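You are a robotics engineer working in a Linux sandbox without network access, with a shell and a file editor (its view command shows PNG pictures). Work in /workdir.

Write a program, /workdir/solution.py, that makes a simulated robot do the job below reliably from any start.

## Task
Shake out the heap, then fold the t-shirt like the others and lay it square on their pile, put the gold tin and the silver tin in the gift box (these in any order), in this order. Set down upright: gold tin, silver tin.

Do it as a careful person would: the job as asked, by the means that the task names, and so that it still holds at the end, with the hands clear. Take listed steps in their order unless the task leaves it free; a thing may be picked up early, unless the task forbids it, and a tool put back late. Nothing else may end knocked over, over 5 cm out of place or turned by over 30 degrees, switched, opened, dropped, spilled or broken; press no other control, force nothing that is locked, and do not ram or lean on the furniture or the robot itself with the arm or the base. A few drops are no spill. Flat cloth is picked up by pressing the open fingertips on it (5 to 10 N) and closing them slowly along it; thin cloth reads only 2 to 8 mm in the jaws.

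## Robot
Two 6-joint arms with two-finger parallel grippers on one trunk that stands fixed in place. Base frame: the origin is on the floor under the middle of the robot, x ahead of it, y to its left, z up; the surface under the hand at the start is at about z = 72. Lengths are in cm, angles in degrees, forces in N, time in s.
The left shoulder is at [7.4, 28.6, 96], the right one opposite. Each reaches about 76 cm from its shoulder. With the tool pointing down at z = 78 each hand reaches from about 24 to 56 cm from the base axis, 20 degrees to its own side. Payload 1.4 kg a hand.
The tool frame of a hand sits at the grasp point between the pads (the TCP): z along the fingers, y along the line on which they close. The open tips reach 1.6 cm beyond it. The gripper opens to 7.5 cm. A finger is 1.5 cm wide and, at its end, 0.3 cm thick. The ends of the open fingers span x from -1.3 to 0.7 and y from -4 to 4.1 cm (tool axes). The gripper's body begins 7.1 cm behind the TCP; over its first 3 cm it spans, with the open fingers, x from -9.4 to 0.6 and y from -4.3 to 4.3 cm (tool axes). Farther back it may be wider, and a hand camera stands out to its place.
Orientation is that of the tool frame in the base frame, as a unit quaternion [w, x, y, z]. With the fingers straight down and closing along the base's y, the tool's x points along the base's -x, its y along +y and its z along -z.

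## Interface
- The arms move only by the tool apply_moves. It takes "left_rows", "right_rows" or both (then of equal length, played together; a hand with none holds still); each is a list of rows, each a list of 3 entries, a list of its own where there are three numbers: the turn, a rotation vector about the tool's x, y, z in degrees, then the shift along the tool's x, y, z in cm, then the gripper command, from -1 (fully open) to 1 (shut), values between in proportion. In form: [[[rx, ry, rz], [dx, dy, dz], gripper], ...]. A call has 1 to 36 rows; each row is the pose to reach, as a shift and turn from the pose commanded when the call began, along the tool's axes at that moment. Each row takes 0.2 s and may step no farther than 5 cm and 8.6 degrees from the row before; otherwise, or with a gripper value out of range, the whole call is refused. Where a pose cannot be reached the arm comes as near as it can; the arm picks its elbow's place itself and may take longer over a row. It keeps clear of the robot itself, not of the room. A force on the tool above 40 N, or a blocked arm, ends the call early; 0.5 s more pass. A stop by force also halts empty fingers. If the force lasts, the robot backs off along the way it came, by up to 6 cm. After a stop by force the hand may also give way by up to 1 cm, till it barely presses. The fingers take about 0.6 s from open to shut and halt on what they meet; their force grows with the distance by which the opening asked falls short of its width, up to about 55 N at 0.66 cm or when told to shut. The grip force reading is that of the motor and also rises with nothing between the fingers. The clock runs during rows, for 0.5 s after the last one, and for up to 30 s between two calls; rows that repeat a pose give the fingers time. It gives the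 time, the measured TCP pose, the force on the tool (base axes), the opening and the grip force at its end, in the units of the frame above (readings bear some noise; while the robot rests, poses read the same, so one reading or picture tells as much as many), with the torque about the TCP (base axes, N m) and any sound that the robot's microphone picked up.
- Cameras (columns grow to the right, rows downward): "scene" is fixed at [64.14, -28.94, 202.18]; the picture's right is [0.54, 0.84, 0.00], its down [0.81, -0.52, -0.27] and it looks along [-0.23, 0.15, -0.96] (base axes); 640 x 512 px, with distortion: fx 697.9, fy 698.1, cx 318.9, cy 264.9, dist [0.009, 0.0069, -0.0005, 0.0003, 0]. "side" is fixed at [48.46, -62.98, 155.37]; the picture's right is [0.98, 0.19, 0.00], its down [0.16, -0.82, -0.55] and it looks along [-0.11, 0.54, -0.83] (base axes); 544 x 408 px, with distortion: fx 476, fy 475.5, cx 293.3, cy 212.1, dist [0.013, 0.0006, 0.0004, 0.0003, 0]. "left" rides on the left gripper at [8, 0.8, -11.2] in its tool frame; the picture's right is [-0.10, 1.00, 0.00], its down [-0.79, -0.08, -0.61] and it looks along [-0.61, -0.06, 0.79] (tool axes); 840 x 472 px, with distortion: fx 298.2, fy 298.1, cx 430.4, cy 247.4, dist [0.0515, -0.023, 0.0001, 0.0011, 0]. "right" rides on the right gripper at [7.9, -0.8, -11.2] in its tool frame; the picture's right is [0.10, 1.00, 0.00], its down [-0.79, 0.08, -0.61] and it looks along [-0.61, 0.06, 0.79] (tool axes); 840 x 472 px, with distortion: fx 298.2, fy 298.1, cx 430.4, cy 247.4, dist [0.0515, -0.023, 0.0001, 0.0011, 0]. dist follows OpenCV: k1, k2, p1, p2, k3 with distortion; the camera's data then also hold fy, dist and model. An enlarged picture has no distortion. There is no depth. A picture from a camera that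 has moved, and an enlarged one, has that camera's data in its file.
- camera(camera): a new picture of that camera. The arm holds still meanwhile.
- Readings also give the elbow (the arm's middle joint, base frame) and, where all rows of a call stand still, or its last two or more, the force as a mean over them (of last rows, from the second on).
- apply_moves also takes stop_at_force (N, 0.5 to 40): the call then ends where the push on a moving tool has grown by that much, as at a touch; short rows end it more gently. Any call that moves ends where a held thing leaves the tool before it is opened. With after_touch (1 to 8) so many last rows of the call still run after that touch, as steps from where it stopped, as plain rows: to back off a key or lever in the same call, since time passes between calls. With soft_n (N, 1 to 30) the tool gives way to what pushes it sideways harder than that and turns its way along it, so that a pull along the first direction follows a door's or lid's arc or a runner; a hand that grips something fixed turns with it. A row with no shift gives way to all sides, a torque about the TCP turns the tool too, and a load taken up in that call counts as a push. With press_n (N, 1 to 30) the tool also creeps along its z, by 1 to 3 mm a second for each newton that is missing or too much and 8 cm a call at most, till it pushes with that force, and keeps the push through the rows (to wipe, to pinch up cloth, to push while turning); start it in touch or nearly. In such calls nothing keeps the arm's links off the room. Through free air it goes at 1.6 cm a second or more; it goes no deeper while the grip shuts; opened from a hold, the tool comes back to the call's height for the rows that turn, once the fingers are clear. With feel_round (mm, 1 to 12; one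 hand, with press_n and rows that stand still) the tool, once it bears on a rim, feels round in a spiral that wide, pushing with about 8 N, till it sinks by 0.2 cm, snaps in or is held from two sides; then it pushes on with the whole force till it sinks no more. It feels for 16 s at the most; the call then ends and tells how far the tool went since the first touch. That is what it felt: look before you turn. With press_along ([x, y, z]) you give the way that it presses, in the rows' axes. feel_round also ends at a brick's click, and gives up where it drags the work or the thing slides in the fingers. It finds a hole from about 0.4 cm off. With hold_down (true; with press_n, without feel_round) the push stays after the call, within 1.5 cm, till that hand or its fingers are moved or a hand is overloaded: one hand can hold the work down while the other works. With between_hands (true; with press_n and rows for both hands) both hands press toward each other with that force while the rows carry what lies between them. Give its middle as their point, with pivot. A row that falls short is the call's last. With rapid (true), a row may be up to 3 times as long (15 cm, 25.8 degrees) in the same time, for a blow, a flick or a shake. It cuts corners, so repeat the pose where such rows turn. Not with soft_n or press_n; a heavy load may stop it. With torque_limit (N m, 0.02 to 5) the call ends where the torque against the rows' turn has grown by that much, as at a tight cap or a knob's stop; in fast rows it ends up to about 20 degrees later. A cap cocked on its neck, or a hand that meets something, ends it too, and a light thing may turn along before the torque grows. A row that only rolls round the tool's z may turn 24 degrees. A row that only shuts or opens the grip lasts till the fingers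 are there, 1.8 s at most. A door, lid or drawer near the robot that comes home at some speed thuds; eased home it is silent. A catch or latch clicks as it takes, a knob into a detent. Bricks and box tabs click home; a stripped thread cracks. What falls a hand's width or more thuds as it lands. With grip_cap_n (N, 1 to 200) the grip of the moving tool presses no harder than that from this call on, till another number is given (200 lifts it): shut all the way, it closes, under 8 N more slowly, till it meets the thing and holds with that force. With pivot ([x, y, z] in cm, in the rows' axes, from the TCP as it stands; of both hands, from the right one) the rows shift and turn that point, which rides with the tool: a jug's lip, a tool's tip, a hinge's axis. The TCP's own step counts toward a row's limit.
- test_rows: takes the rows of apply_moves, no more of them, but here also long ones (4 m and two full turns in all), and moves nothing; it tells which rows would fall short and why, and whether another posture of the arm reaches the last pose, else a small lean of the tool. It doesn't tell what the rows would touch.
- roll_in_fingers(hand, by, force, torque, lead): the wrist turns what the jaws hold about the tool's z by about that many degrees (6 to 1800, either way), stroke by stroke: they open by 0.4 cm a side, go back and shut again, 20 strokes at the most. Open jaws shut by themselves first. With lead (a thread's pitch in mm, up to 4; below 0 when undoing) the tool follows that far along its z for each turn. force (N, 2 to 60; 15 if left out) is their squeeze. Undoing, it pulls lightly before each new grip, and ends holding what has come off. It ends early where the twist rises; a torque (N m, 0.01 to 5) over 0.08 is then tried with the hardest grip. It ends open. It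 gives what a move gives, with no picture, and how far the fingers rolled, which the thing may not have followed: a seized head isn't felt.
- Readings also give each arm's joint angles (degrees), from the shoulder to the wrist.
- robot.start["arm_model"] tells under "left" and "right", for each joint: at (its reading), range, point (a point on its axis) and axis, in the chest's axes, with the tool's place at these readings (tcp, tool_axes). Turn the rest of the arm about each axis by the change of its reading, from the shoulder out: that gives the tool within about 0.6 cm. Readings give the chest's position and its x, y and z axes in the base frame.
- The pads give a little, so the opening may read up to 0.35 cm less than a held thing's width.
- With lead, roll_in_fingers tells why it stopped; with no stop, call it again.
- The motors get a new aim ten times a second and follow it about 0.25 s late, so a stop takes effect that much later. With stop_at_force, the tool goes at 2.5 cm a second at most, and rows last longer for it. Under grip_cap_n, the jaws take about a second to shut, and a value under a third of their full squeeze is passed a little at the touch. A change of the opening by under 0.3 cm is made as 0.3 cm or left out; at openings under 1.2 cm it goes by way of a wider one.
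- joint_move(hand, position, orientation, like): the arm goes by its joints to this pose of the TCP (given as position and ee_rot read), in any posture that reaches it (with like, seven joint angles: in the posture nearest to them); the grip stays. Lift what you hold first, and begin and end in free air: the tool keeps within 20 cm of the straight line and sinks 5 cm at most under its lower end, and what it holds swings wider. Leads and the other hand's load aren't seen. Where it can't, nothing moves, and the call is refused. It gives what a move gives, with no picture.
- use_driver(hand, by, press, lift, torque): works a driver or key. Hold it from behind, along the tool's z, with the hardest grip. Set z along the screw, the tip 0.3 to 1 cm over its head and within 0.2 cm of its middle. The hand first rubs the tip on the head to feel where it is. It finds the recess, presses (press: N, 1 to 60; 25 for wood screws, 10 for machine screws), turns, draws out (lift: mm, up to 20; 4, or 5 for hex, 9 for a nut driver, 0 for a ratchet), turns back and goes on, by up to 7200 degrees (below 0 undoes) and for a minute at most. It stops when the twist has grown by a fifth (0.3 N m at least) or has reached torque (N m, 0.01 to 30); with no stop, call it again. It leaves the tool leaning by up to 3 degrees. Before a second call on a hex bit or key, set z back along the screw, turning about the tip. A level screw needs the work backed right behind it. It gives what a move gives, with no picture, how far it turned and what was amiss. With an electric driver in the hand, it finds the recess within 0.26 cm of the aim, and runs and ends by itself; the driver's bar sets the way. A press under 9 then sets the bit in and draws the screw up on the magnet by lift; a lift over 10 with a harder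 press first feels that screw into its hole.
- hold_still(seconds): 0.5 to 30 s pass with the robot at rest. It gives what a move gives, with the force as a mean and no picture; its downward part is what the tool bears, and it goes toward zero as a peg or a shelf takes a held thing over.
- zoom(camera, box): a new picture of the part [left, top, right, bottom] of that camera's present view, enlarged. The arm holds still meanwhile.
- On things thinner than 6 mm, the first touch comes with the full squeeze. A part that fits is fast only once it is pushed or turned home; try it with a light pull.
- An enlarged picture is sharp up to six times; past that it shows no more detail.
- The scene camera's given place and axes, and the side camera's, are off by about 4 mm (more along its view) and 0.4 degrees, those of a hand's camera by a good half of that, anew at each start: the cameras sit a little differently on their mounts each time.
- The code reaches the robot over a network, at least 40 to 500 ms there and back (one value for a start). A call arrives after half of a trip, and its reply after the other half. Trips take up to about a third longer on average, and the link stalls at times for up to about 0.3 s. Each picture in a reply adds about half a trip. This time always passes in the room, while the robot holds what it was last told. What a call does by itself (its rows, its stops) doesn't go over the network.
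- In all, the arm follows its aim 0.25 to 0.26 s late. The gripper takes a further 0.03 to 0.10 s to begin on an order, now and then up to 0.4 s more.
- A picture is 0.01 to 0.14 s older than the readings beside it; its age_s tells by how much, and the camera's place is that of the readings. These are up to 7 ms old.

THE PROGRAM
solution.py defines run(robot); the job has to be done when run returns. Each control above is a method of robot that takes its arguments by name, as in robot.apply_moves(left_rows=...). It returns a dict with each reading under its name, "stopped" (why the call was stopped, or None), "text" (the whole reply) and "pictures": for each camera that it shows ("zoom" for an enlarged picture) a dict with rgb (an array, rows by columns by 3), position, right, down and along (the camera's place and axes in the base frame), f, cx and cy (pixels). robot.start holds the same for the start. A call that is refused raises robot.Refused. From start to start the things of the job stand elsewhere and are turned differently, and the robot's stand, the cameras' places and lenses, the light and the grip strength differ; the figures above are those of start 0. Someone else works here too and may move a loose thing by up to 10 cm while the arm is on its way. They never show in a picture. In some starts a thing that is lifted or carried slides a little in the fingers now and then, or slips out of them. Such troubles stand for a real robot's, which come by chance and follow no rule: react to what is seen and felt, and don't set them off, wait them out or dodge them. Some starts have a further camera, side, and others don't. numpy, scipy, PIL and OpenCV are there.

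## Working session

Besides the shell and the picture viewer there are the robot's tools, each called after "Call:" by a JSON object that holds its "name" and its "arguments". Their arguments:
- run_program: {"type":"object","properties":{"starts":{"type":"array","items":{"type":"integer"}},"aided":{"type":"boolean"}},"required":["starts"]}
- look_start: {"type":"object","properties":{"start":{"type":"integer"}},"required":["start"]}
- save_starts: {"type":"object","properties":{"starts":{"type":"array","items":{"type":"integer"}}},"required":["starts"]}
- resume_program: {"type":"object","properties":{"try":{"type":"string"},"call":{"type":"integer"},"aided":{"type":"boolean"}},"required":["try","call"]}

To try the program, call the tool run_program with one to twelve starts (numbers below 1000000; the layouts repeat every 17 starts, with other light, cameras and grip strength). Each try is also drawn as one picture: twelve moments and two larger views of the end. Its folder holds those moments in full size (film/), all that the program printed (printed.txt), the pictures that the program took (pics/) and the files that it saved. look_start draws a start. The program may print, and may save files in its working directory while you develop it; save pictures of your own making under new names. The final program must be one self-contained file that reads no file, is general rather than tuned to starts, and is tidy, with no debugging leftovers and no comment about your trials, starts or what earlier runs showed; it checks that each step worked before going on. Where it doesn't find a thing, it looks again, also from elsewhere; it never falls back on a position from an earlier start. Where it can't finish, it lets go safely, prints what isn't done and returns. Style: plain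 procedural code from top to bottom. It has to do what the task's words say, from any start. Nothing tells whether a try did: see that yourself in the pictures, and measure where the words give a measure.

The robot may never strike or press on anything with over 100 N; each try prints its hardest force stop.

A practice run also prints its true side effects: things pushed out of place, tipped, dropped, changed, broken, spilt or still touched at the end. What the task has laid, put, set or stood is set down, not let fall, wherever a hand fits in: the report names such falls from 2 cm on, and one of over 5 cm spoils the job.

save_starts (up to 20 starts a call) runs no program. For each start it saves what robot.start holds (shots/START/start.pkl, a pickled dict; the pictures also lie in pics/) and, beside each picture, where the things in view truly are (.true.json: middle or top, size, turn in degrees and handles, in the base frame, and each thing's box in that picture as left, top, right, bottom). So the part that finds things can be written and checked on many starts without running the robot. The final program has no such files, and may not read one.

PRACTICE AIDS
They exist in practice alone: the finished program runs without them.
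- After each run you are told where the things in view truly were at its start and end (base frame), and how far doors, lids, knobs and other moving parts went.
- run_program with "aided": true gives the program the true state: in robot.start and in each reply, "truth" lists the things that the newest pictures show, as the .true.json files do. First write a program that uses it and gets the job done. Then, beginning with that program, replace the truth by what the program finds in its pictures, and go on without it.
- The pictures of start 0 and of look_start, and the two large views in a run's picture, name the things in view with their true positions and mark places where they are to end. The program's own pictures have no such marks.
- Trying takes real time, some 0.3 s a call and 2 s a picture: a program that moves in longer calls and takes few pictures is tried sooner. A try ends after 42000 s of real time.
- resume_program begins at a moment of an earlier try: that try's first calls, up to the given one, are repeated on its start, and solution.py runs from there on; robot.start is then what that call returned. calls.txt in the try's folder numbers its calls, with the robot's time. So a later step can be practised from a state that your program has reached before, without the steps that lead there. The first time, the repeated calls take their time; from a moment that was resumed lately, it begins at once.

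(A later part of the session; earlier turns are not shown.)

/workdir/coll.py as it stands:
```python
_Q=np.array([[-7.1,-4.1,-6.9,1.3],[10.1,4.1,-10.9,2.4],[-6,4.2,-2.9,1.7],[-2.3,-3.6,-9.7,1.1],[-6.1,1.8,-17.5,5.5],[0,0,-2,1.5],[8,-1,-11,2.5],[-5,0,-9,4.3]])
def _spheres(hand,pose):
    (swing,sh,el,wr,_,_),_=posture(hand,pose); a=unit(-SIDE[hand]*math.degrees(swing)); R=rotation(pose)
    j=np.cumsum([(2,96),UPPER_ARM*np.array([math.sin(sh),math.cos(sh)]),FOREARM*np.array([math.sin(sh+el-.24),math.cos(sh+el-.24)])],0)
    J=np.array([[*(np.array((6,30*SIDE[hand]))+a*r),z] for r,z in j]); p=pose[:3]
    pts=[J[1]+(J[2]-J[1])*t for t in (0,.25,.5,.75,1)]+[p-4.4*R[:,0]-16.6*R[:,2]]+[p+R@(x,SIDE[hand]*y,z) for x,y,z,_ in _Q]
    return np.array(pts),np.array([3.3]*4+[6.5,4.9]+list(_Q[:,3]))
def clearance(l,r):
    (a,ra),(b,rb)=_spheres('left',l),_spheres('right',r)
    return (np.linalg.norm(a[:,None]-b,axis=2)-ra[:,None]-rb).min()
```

```bash
cd /workdir && sed -n 301,570p src/d_cloth.py
```

```text
    return abreast((46.5, place['middle']), 123, width)


def pull_taut(robot):
    carry(robot, lifted(8, *HANDS), held_high(max(apart() - 2, 32)))
    while reading['right_ft_force'][1] - reading['left_ft_force'][1] < 7 and apart() < 53:
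        carry(robot, held_high(apart() + 4.5))
    log('spread', apart(), reading['right_ft_force'][1] - reading['left_ft_force'][1])
    return apart() - 1


def spread(robot, width, far, drop):
    """Both hands shake the hanging shirt and lay it on the table from far away toward the robot."""
    shake(robot, *HANDS)
    carry(robot, abreast((far, place['middle']), TABLE + drop, width), {'rows': 2},
          abreast((far - 33, place['middle']), TABLE + drop - 31, width), step=4)
    view = see_shirt(robot)
    log('LAID', width, [which(position(hand)) for hand in HANDS])
    return view


def swap_hands(robot):
    """Turns the shirt round: both sleeves are laid to the left and each is taken by the other hand."""
    near = np.array([max(place['edge'] + 5, 32), min(place['middle'] + 22, 10)])
    far = np.array([56, near[1] - 9])
    carry(robot, lifted(8, *HANDS), abreast((46, place['middle']), 121, 28),
          *({'left': at('left', (near[0], y, z), tilt=32), 'right': at('right', (far[0], y - 9, z))}
            for y, z in ((-18, 116), (near[1] - 19, 93), (near[1], 76))))
    let_go(robot, *HANDS)
    park(robot, *HANDS)
    for hand, spot, way, yaw in (('right', near, 113, 0), ('left', far, 45, None)):
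        view, shirt = see_shirt(robot)
        tip = tip_of(shirt & (distance(MAP, spot) < distance(MAP[shirt], spot).min() + 8), way)
        log('swap', which(tip))
        take_tip(robot, view, shirt, hand, tip, yaw=yaw)
        if hand == 'right':
            carry(robot, lifted(6, 'right'), {'right': facing('right', (near[0] + 1, far[1] - 21, 82), 0)})


def take_instead(robot, view, shirt, tips):
    for hand, tip in tips.items():
        log('take', hand, which(tip))
        let_go(robot, hand)
        take_tip(robot, view, shirt, hand, tip)


def hand_for_tip(robot, shirt, width, last):
    """The hand that takes the farthest tip: the nearer one, or in turns; of cloth that lies square, the one across."""
    tip = tip_of(shirt, 0)
    nearer = min(HANDS, key=lambda hand: distance(tip, position(hand)))
    breadth = (shirt & (MAP_X == tip[0] - 12)).sum() / PIXELS
    square = breadth > width * (0.62 + 0.018 * abs(tip[1] - place['middle']))
    hand = OTHER[nearer] if square else OTHER[last] if last else nearer
    return hand if reaches(robot, hand, on_table(hand, tip - (4, SIDE[hand]))) else OTHER[hand]


def take_hem(robot):
    """The hands take the farthest tip till they hold the sleeves, which lays the hem out straight."""
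    hand = None
    for _ in range(6):
        width = pull_taut(robot)
        if width < SHIRT_WIDTH + (2.5 if hand else 0):
            return
        view, shirt = spread(robot, width, np.clip(place['edge'] + 35, 61, 67), 41)
        corners = hem_corners(view, shirt)
        lower(robot, width)
        if corners:
            take_instead(robot, view, shirt, corners)
            return
        hand = hand_for_tip(robot, shirt, width, hand)
        take_instead(robot, view, shirt, {hand: tip_of(shirt, 0, hand)})
    raise Failed('the hem was not found')


def open_out(robot):
    """Ends with the shirt on its chest and the hem's corners in the hands; gives the collar's place."""
    take_far_corners(robot)
    take_hem(robot)
    again = False
    for _ in range(6):
        carry(robot, lifted(8, *HANDS), held_high(SHIRT_WIDTH - 2))
        view, shirt = spread(robot, SHIRT_WIDTH - 2, np.clip(place['edge'] + 28, 58, 61), 49)
        collar, flaws = collar_of_open_shirt(view, shirt)
        face_up = chest_is_up(view, shirt)
        if flaws < 12 and not face_up:
            return collar
        again = flaws < 30 and not face_up and not again
        if again:
            continue
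        corners = flaws > 30 and hem_corners(view, shirt)
        sleeves = shirt & (MAP_X > tip_of(shirt, 0)[0] - 15)
        lower(robot, SHIRT_WIDTH)
        take_instead(robot, view, shirt, corners or {hand: tip_of(sleeves, 65 * SIDE[hand], hand) for hand in HANDS})
        if not corners:
            if face_up and flaws < 60:
                swap_hands(robot)
            take_hem(robot)
    raise Failed('the shirt did not open out')


# -------------------------------------------------------------------- folding

def fold_in_half(robot, collar):
    """Lays the hem short of the collar, then as much farther as it takes to make the shirt as long as the others."""
    def hem(short, z, slack):
        return abreast(collar - (short, 0), z, SHIRT_WIDTH - slack, jaws=0)

    carry(robot, hem(22, 93, 0.6), step=3)
    carry(robot, hem(7, 83, 0.6), hem(4, 77, 1.5), step=3)
    _, shirt = see_shirt(robot)
    length = MAP_X[shirt & (abs(MAP_Y - collar[1]) < 6)].max(initial=0) - straight_edge(shirt, 180)[0][0]
    farther = np.clip(2 * (length - PILE_SIZE[0] + 3.1), 0, 7.5)
    log('hem', length, farther)
    carry(robot, hem(4 - farther, 76.5, 2), step=2)
    carry(robot, hem(4 - farther, 75, 2.6))
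    let_go(robot, *HANDS)
    park(robot, *HANDS)


def see_half_fold(robot, rough):
    view, shirt = see_shirt(robot)
    middle, angle, length = straight_edge(shirt, rough)
    depths = [distance(end_of(shirt, start, angle + 180), start) + 2
              for start in middle + turned([(-2, -10), (-2, 0), (-2, 10)], angle)]
    log('HALF', middle, angle, length, depths)
    if length < 27 or min(depths) < 19 or max(depths) > 27.5:
        raise Failed('the fold across the shirt is crooked')
    return view, shirt, middle, angle


def turn_over(robot):
    """Lifts the halved shirt by its fold and draws it over the table's edge, which lays it smooth with the chest up."""
    view, shirt, middle, angle = see_half_fold(robot, 180)
    ends = {hand: end_of(shirt, middle + turned((-3, -15.3 * SIDE[hand]), angle), angle) for hand in HANDS}
    if not pinch(robot, sight(robot, view, {hand: on_table(hand, ends[hand], -90 * SIDE[hand]) for hand in HANDS}), 4):
        raise Failed('the fingers did not catch the fold')
    width = np.clip(apart() + 3.7, 31.5, 34.5)
    edge, y = place['edge'], place['middle'] + 2
    brink, fold = max(edge - 8, 16), np.array([max(56.5, edge + 24.5), y + 2.5])
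    low = np.interp(edge - brink, (3, 7), (93.5, 90))

    def hands(centre, z, angle=0, slack=0):
        return abreast(centre, z, width - slack, angle, 90)

    carry(robot, hands((42, y - 2), 90, slack=2), hands((38, y), 101), step=3.5)
    move(robot, hands((brink, y), 101), hands((brink, y), low), step=3.5)
    carry(robot, hands((edge + 5, y), low - 2), hands((edge / 2 + 27, y), low - 7, 4), hands((49, y + 0.5), 78.5, 12),
          hands(fold - 2 * unit(20), 74.5, 20, 1), hands(fold, 74.2, 20, 2), hands(fold - 1.5 * unit(20), 74.2, 20, 3),
          step=2.5)
    let_go(robot, *HANDS)
    park(robot, *HANDS)


# Where the hands hold the shirt's side, from the fold across it; cloth beyond the left hand would hang in a pleat.
GRIP = {'left': 1.6, 'right': 18.0}
ASLANT = -105  # the collar's direction while the folded shirt waits on the table
held_at = {}  # each hand's place along and across the side that they hold, from its middle


def take_side_line(robot):
    """Takes both ends of the line along which the shirt's left side is to be folded under."""
    view, shirt, _, angle = see_half_fold(robot, 20)
    chest, _ = chest_of(view, shirt, angle + 180)
    foot = end_of(shirt, chest + (PILE_SIZE[1] / 2 + 0.1) * unit(angle + 90), angle)
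    spots = {hand: foot - (GRIP[hand] + 0.7) * unit(angle) for hand in HANDS}
    log('side line', foot, chest)
    pose = min((on_table('left', spots['left'], angle - turn) for turn in (0, 8, 16)), key=lambda pose: max(pose[TILT], 30))
    pose = sight(robot, view, {'left': pose})['left']
    if any(pinch(robot, {'left': shifted(pose, (*-deeper * unit(angle), 0))}, 7, 8, least=least)
           for deeper, least in ((0, 0.45), (1.2, 0.15))):
        carry(robot, {'left': tips_on(at('left', (*fingertips(here('left')), TABLE + 4), -65, 32, 55), TABLE + 1.5)})
        pose = sight(robot, view, {'right': on_table('right', spots['right'], angle, 25)})['right']
        close, spot = sighted['right']
        to_collar = collar_near(close, spot + turned((-3, -11.5), angle), angle) - spot
        log('to collar', turned(to_collar, -angle))
        pose[:2] += np.clip(math.hypot(*to_collar) - 11, -1, 3.5) * unit(heading(to_collar))
        pinch(robot, {'right': pose}, 7, 8, least=0.15)
    if not all(map(holds, HANDS)):
        raise Failed('the fingers did not catch the side')
    for hand in HANDS:
        held_at[hand] = np.array([GRIP[hand] + 0.7 - PILE_SIZE[0] / 2 - 0.5 * SIDE[hand], 0])


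def side_line(target, out, up):
    """The hands along a line that runs with the target's length, so far out from its middle and above it."""
    centre, direction, level = target
    alike = abs(yaw_of('left') - yaw_of('right')) < 90
    poses = {}
    for hand in HANDS:
        spot = centre + turned(held_at[hand] + (0, out), direction)
        ahead = outward(hand, spot)
        if hand == 'left':
            lean = (np.interp(level + up, (TABLE + 4, PILE_TOP + 2), (19, 32 if alike else 38)),
                    min(ahead, -35 if alike else -55))
        else:
            lean = (27 if alike else 20, ahead + np.interp(up, (12, 32), (50, 15)))
        yaw = yaw_of(hand) + wrap(direction - yaw_of(hand), 180)
        poses[hand] = tips_on(facing(hand, (*spot, level + up + 1), yaw, *lean), level + up)
    return poses


def fold_sides(robot, target, out, high):
    """Lays the hanging shirt away from the robot and then back over itself, so that both sides end up under the chest.

    The hands turn round so far out and so high; the higher, the wider the shirt stays.
    """
    touch = out - 14.2 + 0.36 * high
    carry(robot, side_line(target, touch - 11, 32), {'rows': 2}, step=4)
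    for way in (((touch, 24.5), (out - 0.5, high + 1), (out, high)), ((out + 7 - high / 2, 11.5), (3.5, 5.3), (-5.4, 3.5))):
        carry(robot, *(side_line(target, *where) for where in way), step=2.5)


def leave_folded(robot, target):
    """The hands ease their pull, and the fingers open on their way out, which smooths the cloth that they held."""
    def moved(hand, along, out, up, opening=None):
        return here(hand, (*turned((SIDE[hand] * along, out), target[1]), up), opening)

    carry(robot, side_line(target, -5.4, 2.2))
    pull = np.subtract(reading['left_ft_force'], reading['right_ft_force'])[:2] @ unit(target[1]) / 2
    move(robot, {hand: moved(hand, np.clip(0.5 * pull - 1, 0, 3), 0, 0) for hand in HANDS}, step=2)
    move(robot, {**{hand: moved(hand, 0, -5.2, 0.5, 5) for hand in HANDS}, 'rows': 4})
    move(robot, {hand: moved(hand, 0, 2, 6) for hand in HANDS}, step=2)
    park(robot, *HANDS)


def see_packet(robot):
    """The map, the folded shirt's patch on it, and the place and direction of the word on its chest."""
    view, shirt = see_shirt(robot, TABLE + 1.5)
    chest, upward, length = lettering(view, shirt, ASLANT)
    chest = chest + (WORD - length) / 2 * unit(upward + 90)
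    if length < 9.5 or creases(view, chest, upward) > 7:
        raise Failed('the folded shirt is not smooth')
    return view, shirt, chest, upward


def measure_packet(robot):
    """The folded shirt's middle, how far that lies beyond the word, and how far the word is turned against its edges."""
    view, shirt, chest, upward = see_packet(robot)
    skew = sum(np.clip(upward + side - straight_edge(shirt, upward + side)[1], -8, 8) for side in (180, -90)) / 3
    local = turned(MAP[shirt] - chest, skew - upward)
    low, high = local.min(0), local.max(0)
    log('PACKET', chest, upward - skew, 'print', upward, 'along', low[0], high[0], 'near', low[1], 'far', high[1],
        'fill', 100 * len(local) / PIXELS ** 2 / (high - low).prod(), 'crease', creases(view, chest, upward))
    if abs(high[0] - low[0] - PILE_SIZE[0]) > 2.6 or abs(low[1] + PILE_SIZE[1] / 2) > 2.2:
        raise Failed('the folded shirt is not square')
    return MAP[shirt].mean(0), (low[0] + high[0]) / 2, skew


def fold_on_table(robot):
    """Folds the shirt between the other things and the place to which the pile is brought."""
    fold_in_half(robot, open_out(robot))
    turn_over(robot)
    target = np.array([max(place['edge'] + 14, 44), np.clip(place['limit'] - 18.5, -5.5, 2)]), ASLANT, TABLE
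    try:
        take_side_line(robot)
        carry(robot, lifted(8, *HANDS), side_line((target[0], ASLANT - 15, TABLE), 0, 27), step=3)
        fold_sides(robot, target, 17, 21)
    except Failed:
        set_down(robot)
        raise
    leave_folded(robot, target)
```

```bash
cd /workdir && cat src/e_pile.py
```

```text
# ---------------------------------------------------------------------- pile
# Only one hand reaches the pile. A fingertip pressed on the near margin of its
# board draws it between the arms like a trailer, and pushes it back afterwards.

HITCH, AXLE = 13.8, 42.0
STROKE = 13.0


def hitch_of(board, aside=0):
    return board[0] + turned((-HITCH, aside), board[1])


def trailed(board, aside, way):
    """The board's places while a point of its near margin goes straight along the way."""
    boards = [board]
    for _ in range(4):
        arm = hitch_of(boards[-1], aside) - boards[-1][0]
        angle = boards[-1][1] + math.degrees(turned(arm, 90) @ way / 4 / (HITCH * AXLE))
        boards.append((boards[-1][0] + arm + way / 4 - turned((-HITCH, aside), angle), angle))
    return boards


def board_miss(board, goal, leeway):
    return np.array([*(board[0] - goal[0]), board[1] - goal[1]]) / leeway


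def board_stroke(board, goal, leeway):
    """The place along the margin and the way of the first of the fewest strokes that bring the board to the goal."""
    def faults(strokes):
        now, found = board, []
        for number, (aside, *way) in enumerate(strokes.reshape(-1, 3)):
            boards = trailed(now, aside, np.array(way))
            now = boards[-1]
            excess = [math.hypot(*way) - STROKE, place['edge'] + 10 - now[0][0], now[0][1] - max(goal[0][1], board[0][1]) - 1]
            for hitch in (hitch_of(boards[0], aside), hitch_of(now, aside)):
                excess += [max(place['edge'] + 2, 26) - hitch[0], abs(distance(hitch, (6, -30)) - 41) - 16, abs(aside) - 7]
            found += [*np.maximum(excess, 0), 0.02 * aside, *np.multiply(way, 0.005 + 0.005 * number)]
        return np.array([*board_miss(now, goal, leeway), *found])

    fewest = 1 + int(distance(hitch_of(board), hitch_of(goal)) / (STROKE + 2))
    plans = [least_squares(faults, np.tile([0, *(hitch_of(goal) - hitch_of(board)) / count], count), max_nfev=25)
             for count in (fewest, fewest + 1)]
    best = min(plans, key=lambda found: found.cost + 0.04 * len(found.x)).x
    return np.clip(best[0], -7, 7), best[1:3]


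def find_board(picture, board, least=0.012):
    view = top_view(picture, BOARD_TOP)
    shown = known(view) & ~morph(teal(view) | badge(view), cv2.MORPH_DILATE, 0.5)
    shown &= depth_in(MAP, *board, BOARD_SIZE) > -9
    score = shown * (2.0 * ochre(view) - 1) * np.exp(-distance(MAP, picture['position']) / 25)
    expected = 0.0002 * np.clip(depth_in(MAP, *board, BOARD_SIZE), -9, 9)
    fit = fit_rectangle(score + expected, BOARD_SIZE, board[0], 7, board[1] + np.arange(-25, 26, 5), None)
    log('board', board[:2], fit[:2], 100 * fit[2])
    dump('board', view, lines=[turned(np.array([(1, 1), (1, -1), (-1, -1), (-1, 1)]) * BOARD_SIZE / 2, fit[1]) + fit[0]], box=(board[0][0] - 25, board[0][0] + 25, board[0][1] - 25, board[0][1] + 25))
    return fit[:2] if fit[2] > least else None


def hitch_depth(picture, hitch, angle, level):
    """How much farther along the board the hitch lies than thought, from a close look at the edge."""
    view, steps = top_view(picture, level), np.arange(-4, 3, 0.125)
    rays = hitch + turned(np.dstack(np.meshgrid(steps + HITCH - BOARD_SIZE[0] / 2, np.arange(-5, 5.1, 0.5))), angle)
    first = sample(ochre(view), rays).argmax(1)
    bare = sample(pale(view, 0.2), rays[np.arange(len(rays)), np.maximum(first - 6, 0)]) & (first > 0)
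    return np.clip(np.median(steps[first[bare]]), -2.5, 2.5) if bare.sum() > 2 else None


def finger_at(hitch, angle, side, lean, z):
    """The shut fingertip at the hitch, flat side to the pile and leaning away from it, with the wrist clear of the trunk."""
    aslant = np.clip(outward('right', hitch) - angle, -50, np.interp(distance(hitch, (6, -30)), (24, 34), (10, 50)))
    return tips_on(at('right', (*hitch, z + 1.7), angle + aslant, lean / unit(aslant)[0], side - aslant, 0), z)


def drag_board(robot, board, aside, way):
    """One brisk stroke, since the fingertip creeps on the board while it is under load."""
    boards = trailed(board, aside, way)
    stroke = [(hitch_of(moved, aside), moved[1]) for moved in boards]
    hitch, inward, along = stroke[0][0], unit(board[1]), unit(heading(way))
    side = min((-90, 90), key=lambda side: max(abs(a + side - outward('right', spot)) for spot, a in stroke))
    pushing = along @ inward
    lean = 20 + 3.5 * pushing

    def finger(depth, z):
        return finger_at(hitch + depth * inward, board[1], side, lean, z)

    move(robot, {'right': finger(-1.7, PILE_TOP + 4), 'rows': 3})
    move(robot, {'right': finger(-0.7, BOARD_TOP + 2)}, step=2)
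    seen = hitch_depth(snap(robot, 'right'), hitch, board[1], BOARD_TOP) or 0
    level = BOARD_TOP + touch_down(robot, 'right', finger(seen, BOARD_TOP))
    closer = hitch_depth(snap(robot, 'right'), hitch, board[1], level + 0.3)
    depth = (seen if closer is None else closer) + 0.3 - 0.2 * pushing
    log('stroke', aside, way, boards[-1], seen, closer, level)
    if level < BOARD_TOP + 2:
        stroke.append((stroke[-1][0] + (3.8 - 2 * pushing) * along, stroke[-1][1]))
        poses = [finger_at(spot + depth * inward, angle, side, lean, level) for spot, angle in stroke]
        force = 8 - 2.5 * along @ unit(poses[0][BEARING])
        play(robot, plan([{'right': finger(depth, level + up), 'rows': 2} for up in (1, 0)]
                         + [{'right': pressing('right', pose, force)} for pose in poses]
                         + [{'rows': 1}, {'right': shifted(poses[-2], (0, 0, 1)), 'rows': 2}], 3.4, 7))
        place['pile'] = boards[-2]
    move(robot, {'right': here('right', (*-unit(place['pile'][1]), 4))}, lifted(13, 'right'), step=3)


def slide_board(robot, goal, leeway):
    for looks in range(22):
        hitch = hitch_of(place['pile'])
        out = min(distance(hitch, (6, -30)) - 4, distance(place['pile'][0], (6, -30)) - 12, 47)
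        spot = (6, -30) + max(out, 23) * unit(outward('right', hitch))
        move(robot, lifted(max(0, 88 - position('right')[2]), 'right'), {'right': at('right', (*spot, 88), opening=7.5)})
        seen = find_board(snap(robot, 'right'), place['pile'])
        place['pile'] = seen or locate_pile(robot)
        if seen and distance(hitch_of(seen), hitch) < 6:
            place.setdefault('pile home', seen)
            *off, askew = board_miss(seen, goal, leeway)
            if max(math.hypot(*off), abs(askew)) < np.clip(looks / 9, 1, 1.3):
                park(robot, 'right')
                return
            drag_board(robot, seen, *board_stroke(seen, goal, leeway))
    raise Failed('the board with the pile did not get to its place')


def fetch_board(robot, packet):
    """Brings the pile where both hands reach it, beside the folded shirt and clear of the table's edge."""
    slide_board(robot, (np.array([max(place['edge'] + 12, 42), packet[1] - 31.3]), -75), (6, 2.2, 20))


def put_board_back(robot):
    if 'pile home' in place:
        slide_board(robot, place['pile home'], (2.8, 2.8, 18))


def take_packet(robot, skew):
    """Lifts the folded shirt by its near edge; gives how far its foot and that edge lie from the word on its chest."""
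    view, shirt, chest, upward = see_packet(robot)
    angle = upward - skew
    foot = np.mean([(end_of(shirt, chest - aside * unit(angle + 90), angle + 180) - chest) @ unit(angle) for aside in (5.5, 7.5)])
    edges = {hand: (end_of(shirt, chest + (foot + max(GRIP[hand], 3.5)) * unit(angle), angle - 90) - chest) @ unit(angle + 90)
             for hand in HANDS}
    near = np.mean(list(edges.values()))
    log('take packet', foot, edges)
    for hand, yaw in (('right', angle + 168), ('left', angle)):
        across = np.clip(near, edges[hand] - 0.7, edges[hand] + 0.7)
        spot = chest + turned((foot + GRIP[hand], across), angle)
        inward = unit(angle + 90 + wrap(yaw - angle, 180))
        room = distance(place['things'], spot - 13 * unit(yaw)).min(initial=9)  # for the camera on the hand
        tilt = np.interp(room, (4, 7), (21, 34)) if hand == 'left' else 19
        poses = [on_table(hand, spot + 0.8 * inward + turned(deeper, angle), yaw, tilt) for deeper in ((0, 0), (SIDE[hand], 1.5))]
        if not any(pinch(robot, sight(robot, view, {hand: pose}, TABLE + 1.5), 6.5, 7, inward) for pose in poses):
            raise Failed('the fingers did not catch the folded shirt')
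        held_at[hand] = turned(misfit[hand], -angle) + (GRIP[hand] - PILE_SIZE[0] / 2 - 0.3 * SIDE[hand], across - near)
    lift_packet(robot, (chest + (foot + PILE_SIZE[0] / 2) * unit(angle), angle, TABLE))
    return foot, near


def lift_packet(robot, target):
    carry(robot, *(side_line(target, *where) for where in ((-4, 10), (2, 24), (-1, PILE_TOP + 32 - target[2]))), step=3.5)


def see_pile(robot, centre, z):
    view = overview(robot, z, (distance(MAP, centre + (6, 0)) < 5))
    found = patches(morph(cloth_colour(view) | badge(view), cv2.MORPH_CLOSE, 0.5) & (distance(MAP, centre) < 24), 60)
    if not found:
        raise Failed('the pile is out of sight')
    dump('laid', view, found[:1])
    return view, min(found, key=lambda patch: distance(MAP[patch], centre).min())


def top_edges(view, centre, direction, side):
    """How far the top shirt's side lies beyond the pile's, at the foot and at the collar; 0 where an arm hides it.

    The shirt ends at another colour or in the shade of its fold.
    """
    steps = np.arange(7.25, 20, 0.25)
    beyond = []
    for start in centre + np.outer((-8, 5), unit(direction)):
        rays = sample(view, start + turned(np.dstack(np.meshgrid(steps, np.arange(-1.5, 1.6, 0.5))), direction + side))
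        light = np.median(np.append(view[teal(view) & (distance(MAP, start) < 9), 1], 0))
        end = np.argmax((teal(rays).mean(0) < 0.5) | (rays[..., 1].mean(0) < 0.87 * light) | (steps == steps[-1]))
        hidden = known(rays[:, end]).mean() < 0.5
        beyond.append(max(steps[end] - PILE_SIZE[1] / 2, 0 if hidden else -9))
    return np.array(beyond)


def fold_onto_pile(robot, centre, direction, wanted, foot, near, skew):
    """Folds the hanging shirt on the pile, looks before letting go, and lifts and lays it again till it fits."""
    middle = wanted + turned((foot + PILE_SIZE[0] / 2, near + 9), direction)
    turn, high = 0, 21.3 - 1.6 * np.clip(near + 10.5, -1, 1)
    for leeway in (1, 1, 1.1, 1.25, 1.5, math.inf):
        target = (middle, direction + turn, PILE_TOP)
        fold_sides(robot, target, 11.5, high)
        view, shirt = see_pile(robot, centre, PILE_TOP + 1.5)
        zoom(robot, 'held', centre, PILE_TOP, ('scene',))
        chest, upward, length = lettering(view, shirt, direction)
        off = (turned(chest - wanted, -direction) + (-0.3, (length - WORD) / 2 - 0.3)) * (length > 4.5)
        askew = (upward - skew - direction) * (length > 9)
        wide = top_edges(view, centre, direction, 90)
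        log('HELD', off, askew, wide, 'by', turned(middle - wanted, -direction), turn, high, 'word', length)
        if max(abs(off).max() / 1.1, abs(askew) / 6, abs(wide).max() / 1.4) < leeway:
            return target
        lift_packet(robot, target)
        middle = middle - turned(np.clip(off, -3, 3) * (0.4, 0.55), direction)
        turn -= 0.3 * np.clip(askew, -12, 12)
        high = np.clip(high - wide.mean() + off[1], 16, 23)


def lay_on_pile(robot, beyond, skew):
    view, before = see_pile(robot, place['pile'][0], PILE_TOP)
    chest, direction = chest_of(view, before & (depth_in(MAP, *place['pile'], PILE_SIZE) > -1), place['pile'][1])
    centre = chest + turned((3.5, -0.4), direction)
    log('pile', centre, direction, place['pile'])
    foot, near = take_packet(robot, skew)
    wanted = centre - turned((beyond, (near + 10.4) / 2), direction)
    place['on the pile'] = True
    leave_folded(robot, fold_onto_pile(robot, centre, direction, wanted, foot, near, skew))
    view, shirt = see_pile(robot, centre, PILE_TOP + 1.5)
    zoom(robot, 'laid', centre, PILE_TOP, ('scene',))
    log('TRUE', shirt_truth(), [(t['centre'][:2], t['yaw']) for k, t in TRUTH.items() if 'folded' in k])
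    chest, upward = chest_of(view, shirt, direction)
    sides = np.array([top_edges(view, centre, direction, side) for side in (-90, 90)])
    beside = ~before & (depth_in(MAP, centre, direction, PILE_SIZE) < 0)
    out = cv2.distanceTransform(np.uint8(beside), cv2.DIST_L2, 3)[morph(shirt & teal(view), cv2.MORPH_OPEN, 0.75)].max() / PIXELS
    log('ONPILE', turned(chest - wanted, -direction), upward - skew - direction, 'out', out, sides.ravel(), 'crease', creases(view, chest, upward))
    if (out > 1.8 or sides.mean(1).min() < -2.2 or sides.max(1).sum() < -2.2 or distance(chest, wanted) > 2.2
            or abs(upward - skew - direction) > 9 or creases(view, chest, upward) > 4):
        raise Failed('the shirt does not lie neat on the pile')


def take_off_pile(robot):
    """Lifts a shirt that came out badly off the pile and lays it on the table."""
    spot = place['pile'][0]
    view, _ = see_pile(robot, spot, PILE_TOP + 1.5)
    pose = shifted(on_table('right', spot), (0, 0, PILE_TOP - TABLE))
    pose = sight(robot, view, {'right': shifted(pose, (0, 0, 1.2))}, PILE_TOP + 1.5)['right']
    if not any(pinch(robot, {'right': shifted(pose, (0, 0, -deeper))}, 4, 5) for deeper in (0, 0.9)):
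        raise Failed('the shirt does not lie neat on the pile')
    set_down(robot)
```

```bash
cd /workdir && cat dev.py | head -90; for s in 117 119 120 121 122 124; do echo == $s; grep TRUE runs/063_start$s/log.txt | cut -c1-420; ls runs/063_start$s/pics | grep png | tail -6 | tr '\n' ' '; echo; done
```

```text
import os,json,glob,sys,pickle
import numpy as np, cv2
from PIL import Image
for _f in sorted(glob.glob('/workdir/src/[a-e]_*.py')): exec(open(_f).read())
def log(*a): LOGS.append(a)
LOGS=[]
def dump(*a,**k): pass
def load(f):
    p=json.load(open(f[:-4]+'.json')); p['rgb']=np.array(Image.open(f).convert('RGB')); p['colour']=balanced(p['rgb']); return p
def truth(n,cam='*'):
    t=sum([(lambda j: j if isinstance(j,list) else j['things'])(json.load(open(f))) for f in glob.glob(f'/workdir/shots/{n}/pics/000_{cam}.true.json')],[])
    return {x['name']:x for x in t if 'centre' in x}
SHOTS=sorted(int(d) for d in os.listdir('/workdir/shots'))
def fine(p,z,box,k=12):
    X_,Y_=np.meshgrid(np.arange(box[1],box[0],-1/k),np.arange(box[3],box[2],-1/k),indexing='ij')
    px=project(p,np.dstack([X_,Y_,np.full_like(X_,z)]))
    im=cv2.remap(p['rgb'],np.nan_to_num(px,nan=-99).astype(np.float32),None,cv2.INTER_CUBIC)[:,:,::-1].copy()
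    for x in range(int(np.ceil(box[0]/5))*5,box[1],5):
        r=int((box[1]-x)*k); im[min(r,len(im)-1),::4]=(0,0,255); cv2.putText(im,str(x),(0,r),0,0.4,(0,0,255))
    for y in range(int(np.ceil(box[2]/5))*5,box[3],5):
        c=min(int((box[3]-y)*k),im.shape[1]-1); im[::4,c]=(0,0,255); cv2.putText(im,str(y),(c,10),0,0.4,(0,0,255))
    return im
def corners_of(c,a,size): return turned(np.array([(1,1),(1,-1),(-1,-1),(-1,1)])*np.array(size)/2,a)+c
def show(view,lines=(),masks=(),box=(20,80,-60,25),text='',points=()):
    im=np.clip(np.nan_to_num(view)*215,0,255).astype(np.uint8)[:,:,::-1].copy()
    px=lambda p:(int((p[1]+110)*PIXELS),int((p[0]+40)*PIXELS))
    for m,c in zip(masks,((0,255,255),(255,0,255),(0,128,255))):
        cv2.drawContours(im,cv2.findContours(m.astype(np.uint8),cv2.RETR_LIST,cv2.CHAIN_APPROX_NONE)[0],-1,c,1)
    for P in lines: cv2.polylines(im,[np.array([px(p) for p in P])],True,(0,0,255),1)
    for p in points:
        if p is not None: cv2.circle(im,px(p),3,(0,0,255),-1)
    a,b=px((box[0],box[2])),px((box[1],box[3]))
    im=im[a[1]:b[1],a[0]:b[0]][::-1,::-1].copy()
    cv2.putText(im,text,(2,12),0,0.42,(255,0,0),1); return im
def tile(ims,cols,out='/workdir/tmp/m.png',scale=1):
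    h=max(i.shape[0] for i in ims); w=max(i.shape[1] for i in ims)
    ims=[cv2.copyMakeBorder(i,0,h-i.shape[0],0,w-i.shape[1],0) for i in ims]
    while len(ims)%cols: ims.append(np.zeros_like(ims[0]))
    im=np.vstack([np.hstack(ims[i:i+cols]) for i in range(0,len(ims),cols)])
    cv2.imwrite(out,cv2.resize(im,None,fx=scale,fy=scale,interpolation=cv2.INTER_AREA))
exec(open('/workdir/coll.py').read())
def load_hand(f,hand='right',opening=7.5):
    """a hand picture with the gripper blanked (pose rebuilt from the camera's)"""
    p=load(f); s=SIDE[hand]
    C=np.array([[-0.10*s,1,0],[-0.79,-0.08*s,-0.61],[-0.61,-0.06*s,0.79]]).T
    W=np.array([p['right'],p['down'],p['along']]).T
    R=Rotation.from_matrix(W@np.linalg.inv(C)); q=R.as_quat()
    reading[hand+'_ee_rot']=[q[3],*q[:3]]; reading[hand+'_position']=(np.array(p['position'])-R.apply([8,0.8*s,-11.2])).tolist(); reading[hand+'_grip_width']=opening
    blank_gripper(p,hand); take_measured_pose(hand); return p
def pic_of(run,s,call):
    """the file of the picture taken at my log index"""
    import re
    cams=[int(l.split()[0]) for l in open(f'/workdir/runs/{run}_start{s}/log.txt') if re.match(r'\d+ \S* ?(scene|side|left|right)( |$)',l)]
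    fs=[f for f in sorted(glob.glob(f'/workdir/runs/{run}_start{s}/pics/*.png')) if '/000_' not in f]
    return fs[cams.index(call)]
def state_of(run,s,call):
    f=max(x for x in glob.glob(f'/workdir/runs/{run}_start{s}/d_*.pkl') if int(x.split('d_')[-1][:3])<=call)
    d=pickle.load(open(f,'rb')); v=np.full((*MAP_X.shape,3),np.nan,np.float32); v[200:540,140:620]=d['view']
    place.update(d['place']); aimed.update(d['aimed']); reading.update(d['reading'])
    place['free']=MAP_X>max(place['edge']+1,23)
    zone=(MAP_X>place['edge']-1)&(depth_in(MAP,*place['pile'][:2],BOARD_SIZE)<-1)
    return v,patches((cloth_colour(v)|badge(v))&zone,60)[0],d['truth']
START=0
== 117
TRUE {'name': 'gold tin', 'centre': [33.8, 6.7, 75.3], 'size': [4.1, 4.1, 5.8], 'yaw': -86.0, 'tilt': 0, 'foot_top_z': [72.4, 78.2]}
TRUE {'name': 'silver tin', 'centre': [47.3, 1.2, 74.8], 'size': [4.1, 4.1, 5.8], 'yaw': -83.0, 'tilt': 89, 'foot_top_z': [72.0, 77.7]}
019_right.png 029_scene.png 031_right.png 034_right.png 036_right.png 038_right.png 
== 119
TRUE {'name': 'gold tin', 'centre': [40.0, 1.2, 74.4], 'size': [4.1, 4.1, 5.8], 'yaw': -120.0, 'tilt': 89, 'foot_top_z': [71.6, 77.3]}
TRUE {'name': 'silver tin', 'centre': [42.5, -5.3, 75.3], 'size': [4.1, 4.1, 5.8], 'yaw': -115.0, 'tilt': 0, 'foot_top_z': [72.4, 78.2]}
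022_right.png 031_scene.png 033_right.png 036_right.png 038_right.png 041_right.png 
== 120
TRUE {'name': 'gold tin', 'centre': [43.8, -2.5, 74.8], 'size': [4.1, 4.1, 5.8], 'yaw': -46.0, 'tilt': 89, 'foot_top_z': [72.0, 77.6]}
TRUE {'name': 'silver tin', 'centre': [38.1, -13.5, 74.0], 'size': [4.1, 4.1, 5.8], 'yaw': -127.0, 'tilt': 89, 'foot_top_z': [71.3, 76.8]}
021_right.png 031_scene.png 033_right.png 036_right.png 038_right.png 040_right.png 
== 121
TRUE {'name': 'gold tin', 'centre': [45.6, 3.0, 74.8], 'size': [4.1, 4.1, 5.8], 'yaw': -12.0, 'tilt': 89, 'foot_top_z': [72.0, 77.7]}
TRUE {'name': 'silver tin', 'centre': [37.2, 0.7, 74.8], 'size': [4.1, 4.1, 5.8], 'yaw': 172.0, 'tilt': 81, 'foot_top_z': [71.5, 78.1]}
022_right.png 032_scene.png 034_right.png 037_right.png 039_right.png 042_right.png 
== 122
TRUE {'name': 'gold tin', 'centre': [34.9, -5.7, 74.0], 'size': [4.1, 4.1, 5.8], 'yaw': -44.0, 'tilt': 89, 'foot_top_z': [71.2, 76.9]}
TRUE {'name': 'silver tin', 'centre': [40.9, -14.4, 74.0], 'size': [4.1, 4.1, 5.8], 'yaw': 84.0, 'tilt': 89, 'foot_top_z': [71.3, 76.8]}
022_right.png 032_scene.png 034_right.png 037_right.png 039_right.png 042_right.png 
== 124
TRUE {'name': 'gold tin', 'centre': [47.4, -9.5, 74.0], 'size': [4.1, 4.1, 5.8], 'yaw': 9.0, 'tilt': 89, 'foot_top_z': [71.1, 77.0]}
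TRUE {'name': 'silver tin', 'centre': [41.4, -3.2, 74.0], 'size': [4.1, 4.1, 5.8], 'yaw': 3.0, 'tilt': 89, 'foot_top_z': [71.5, 76.5]}
022_right.png 030_scene.png 032_right.png 035_right.png 037_right.png 039_right.png 
```

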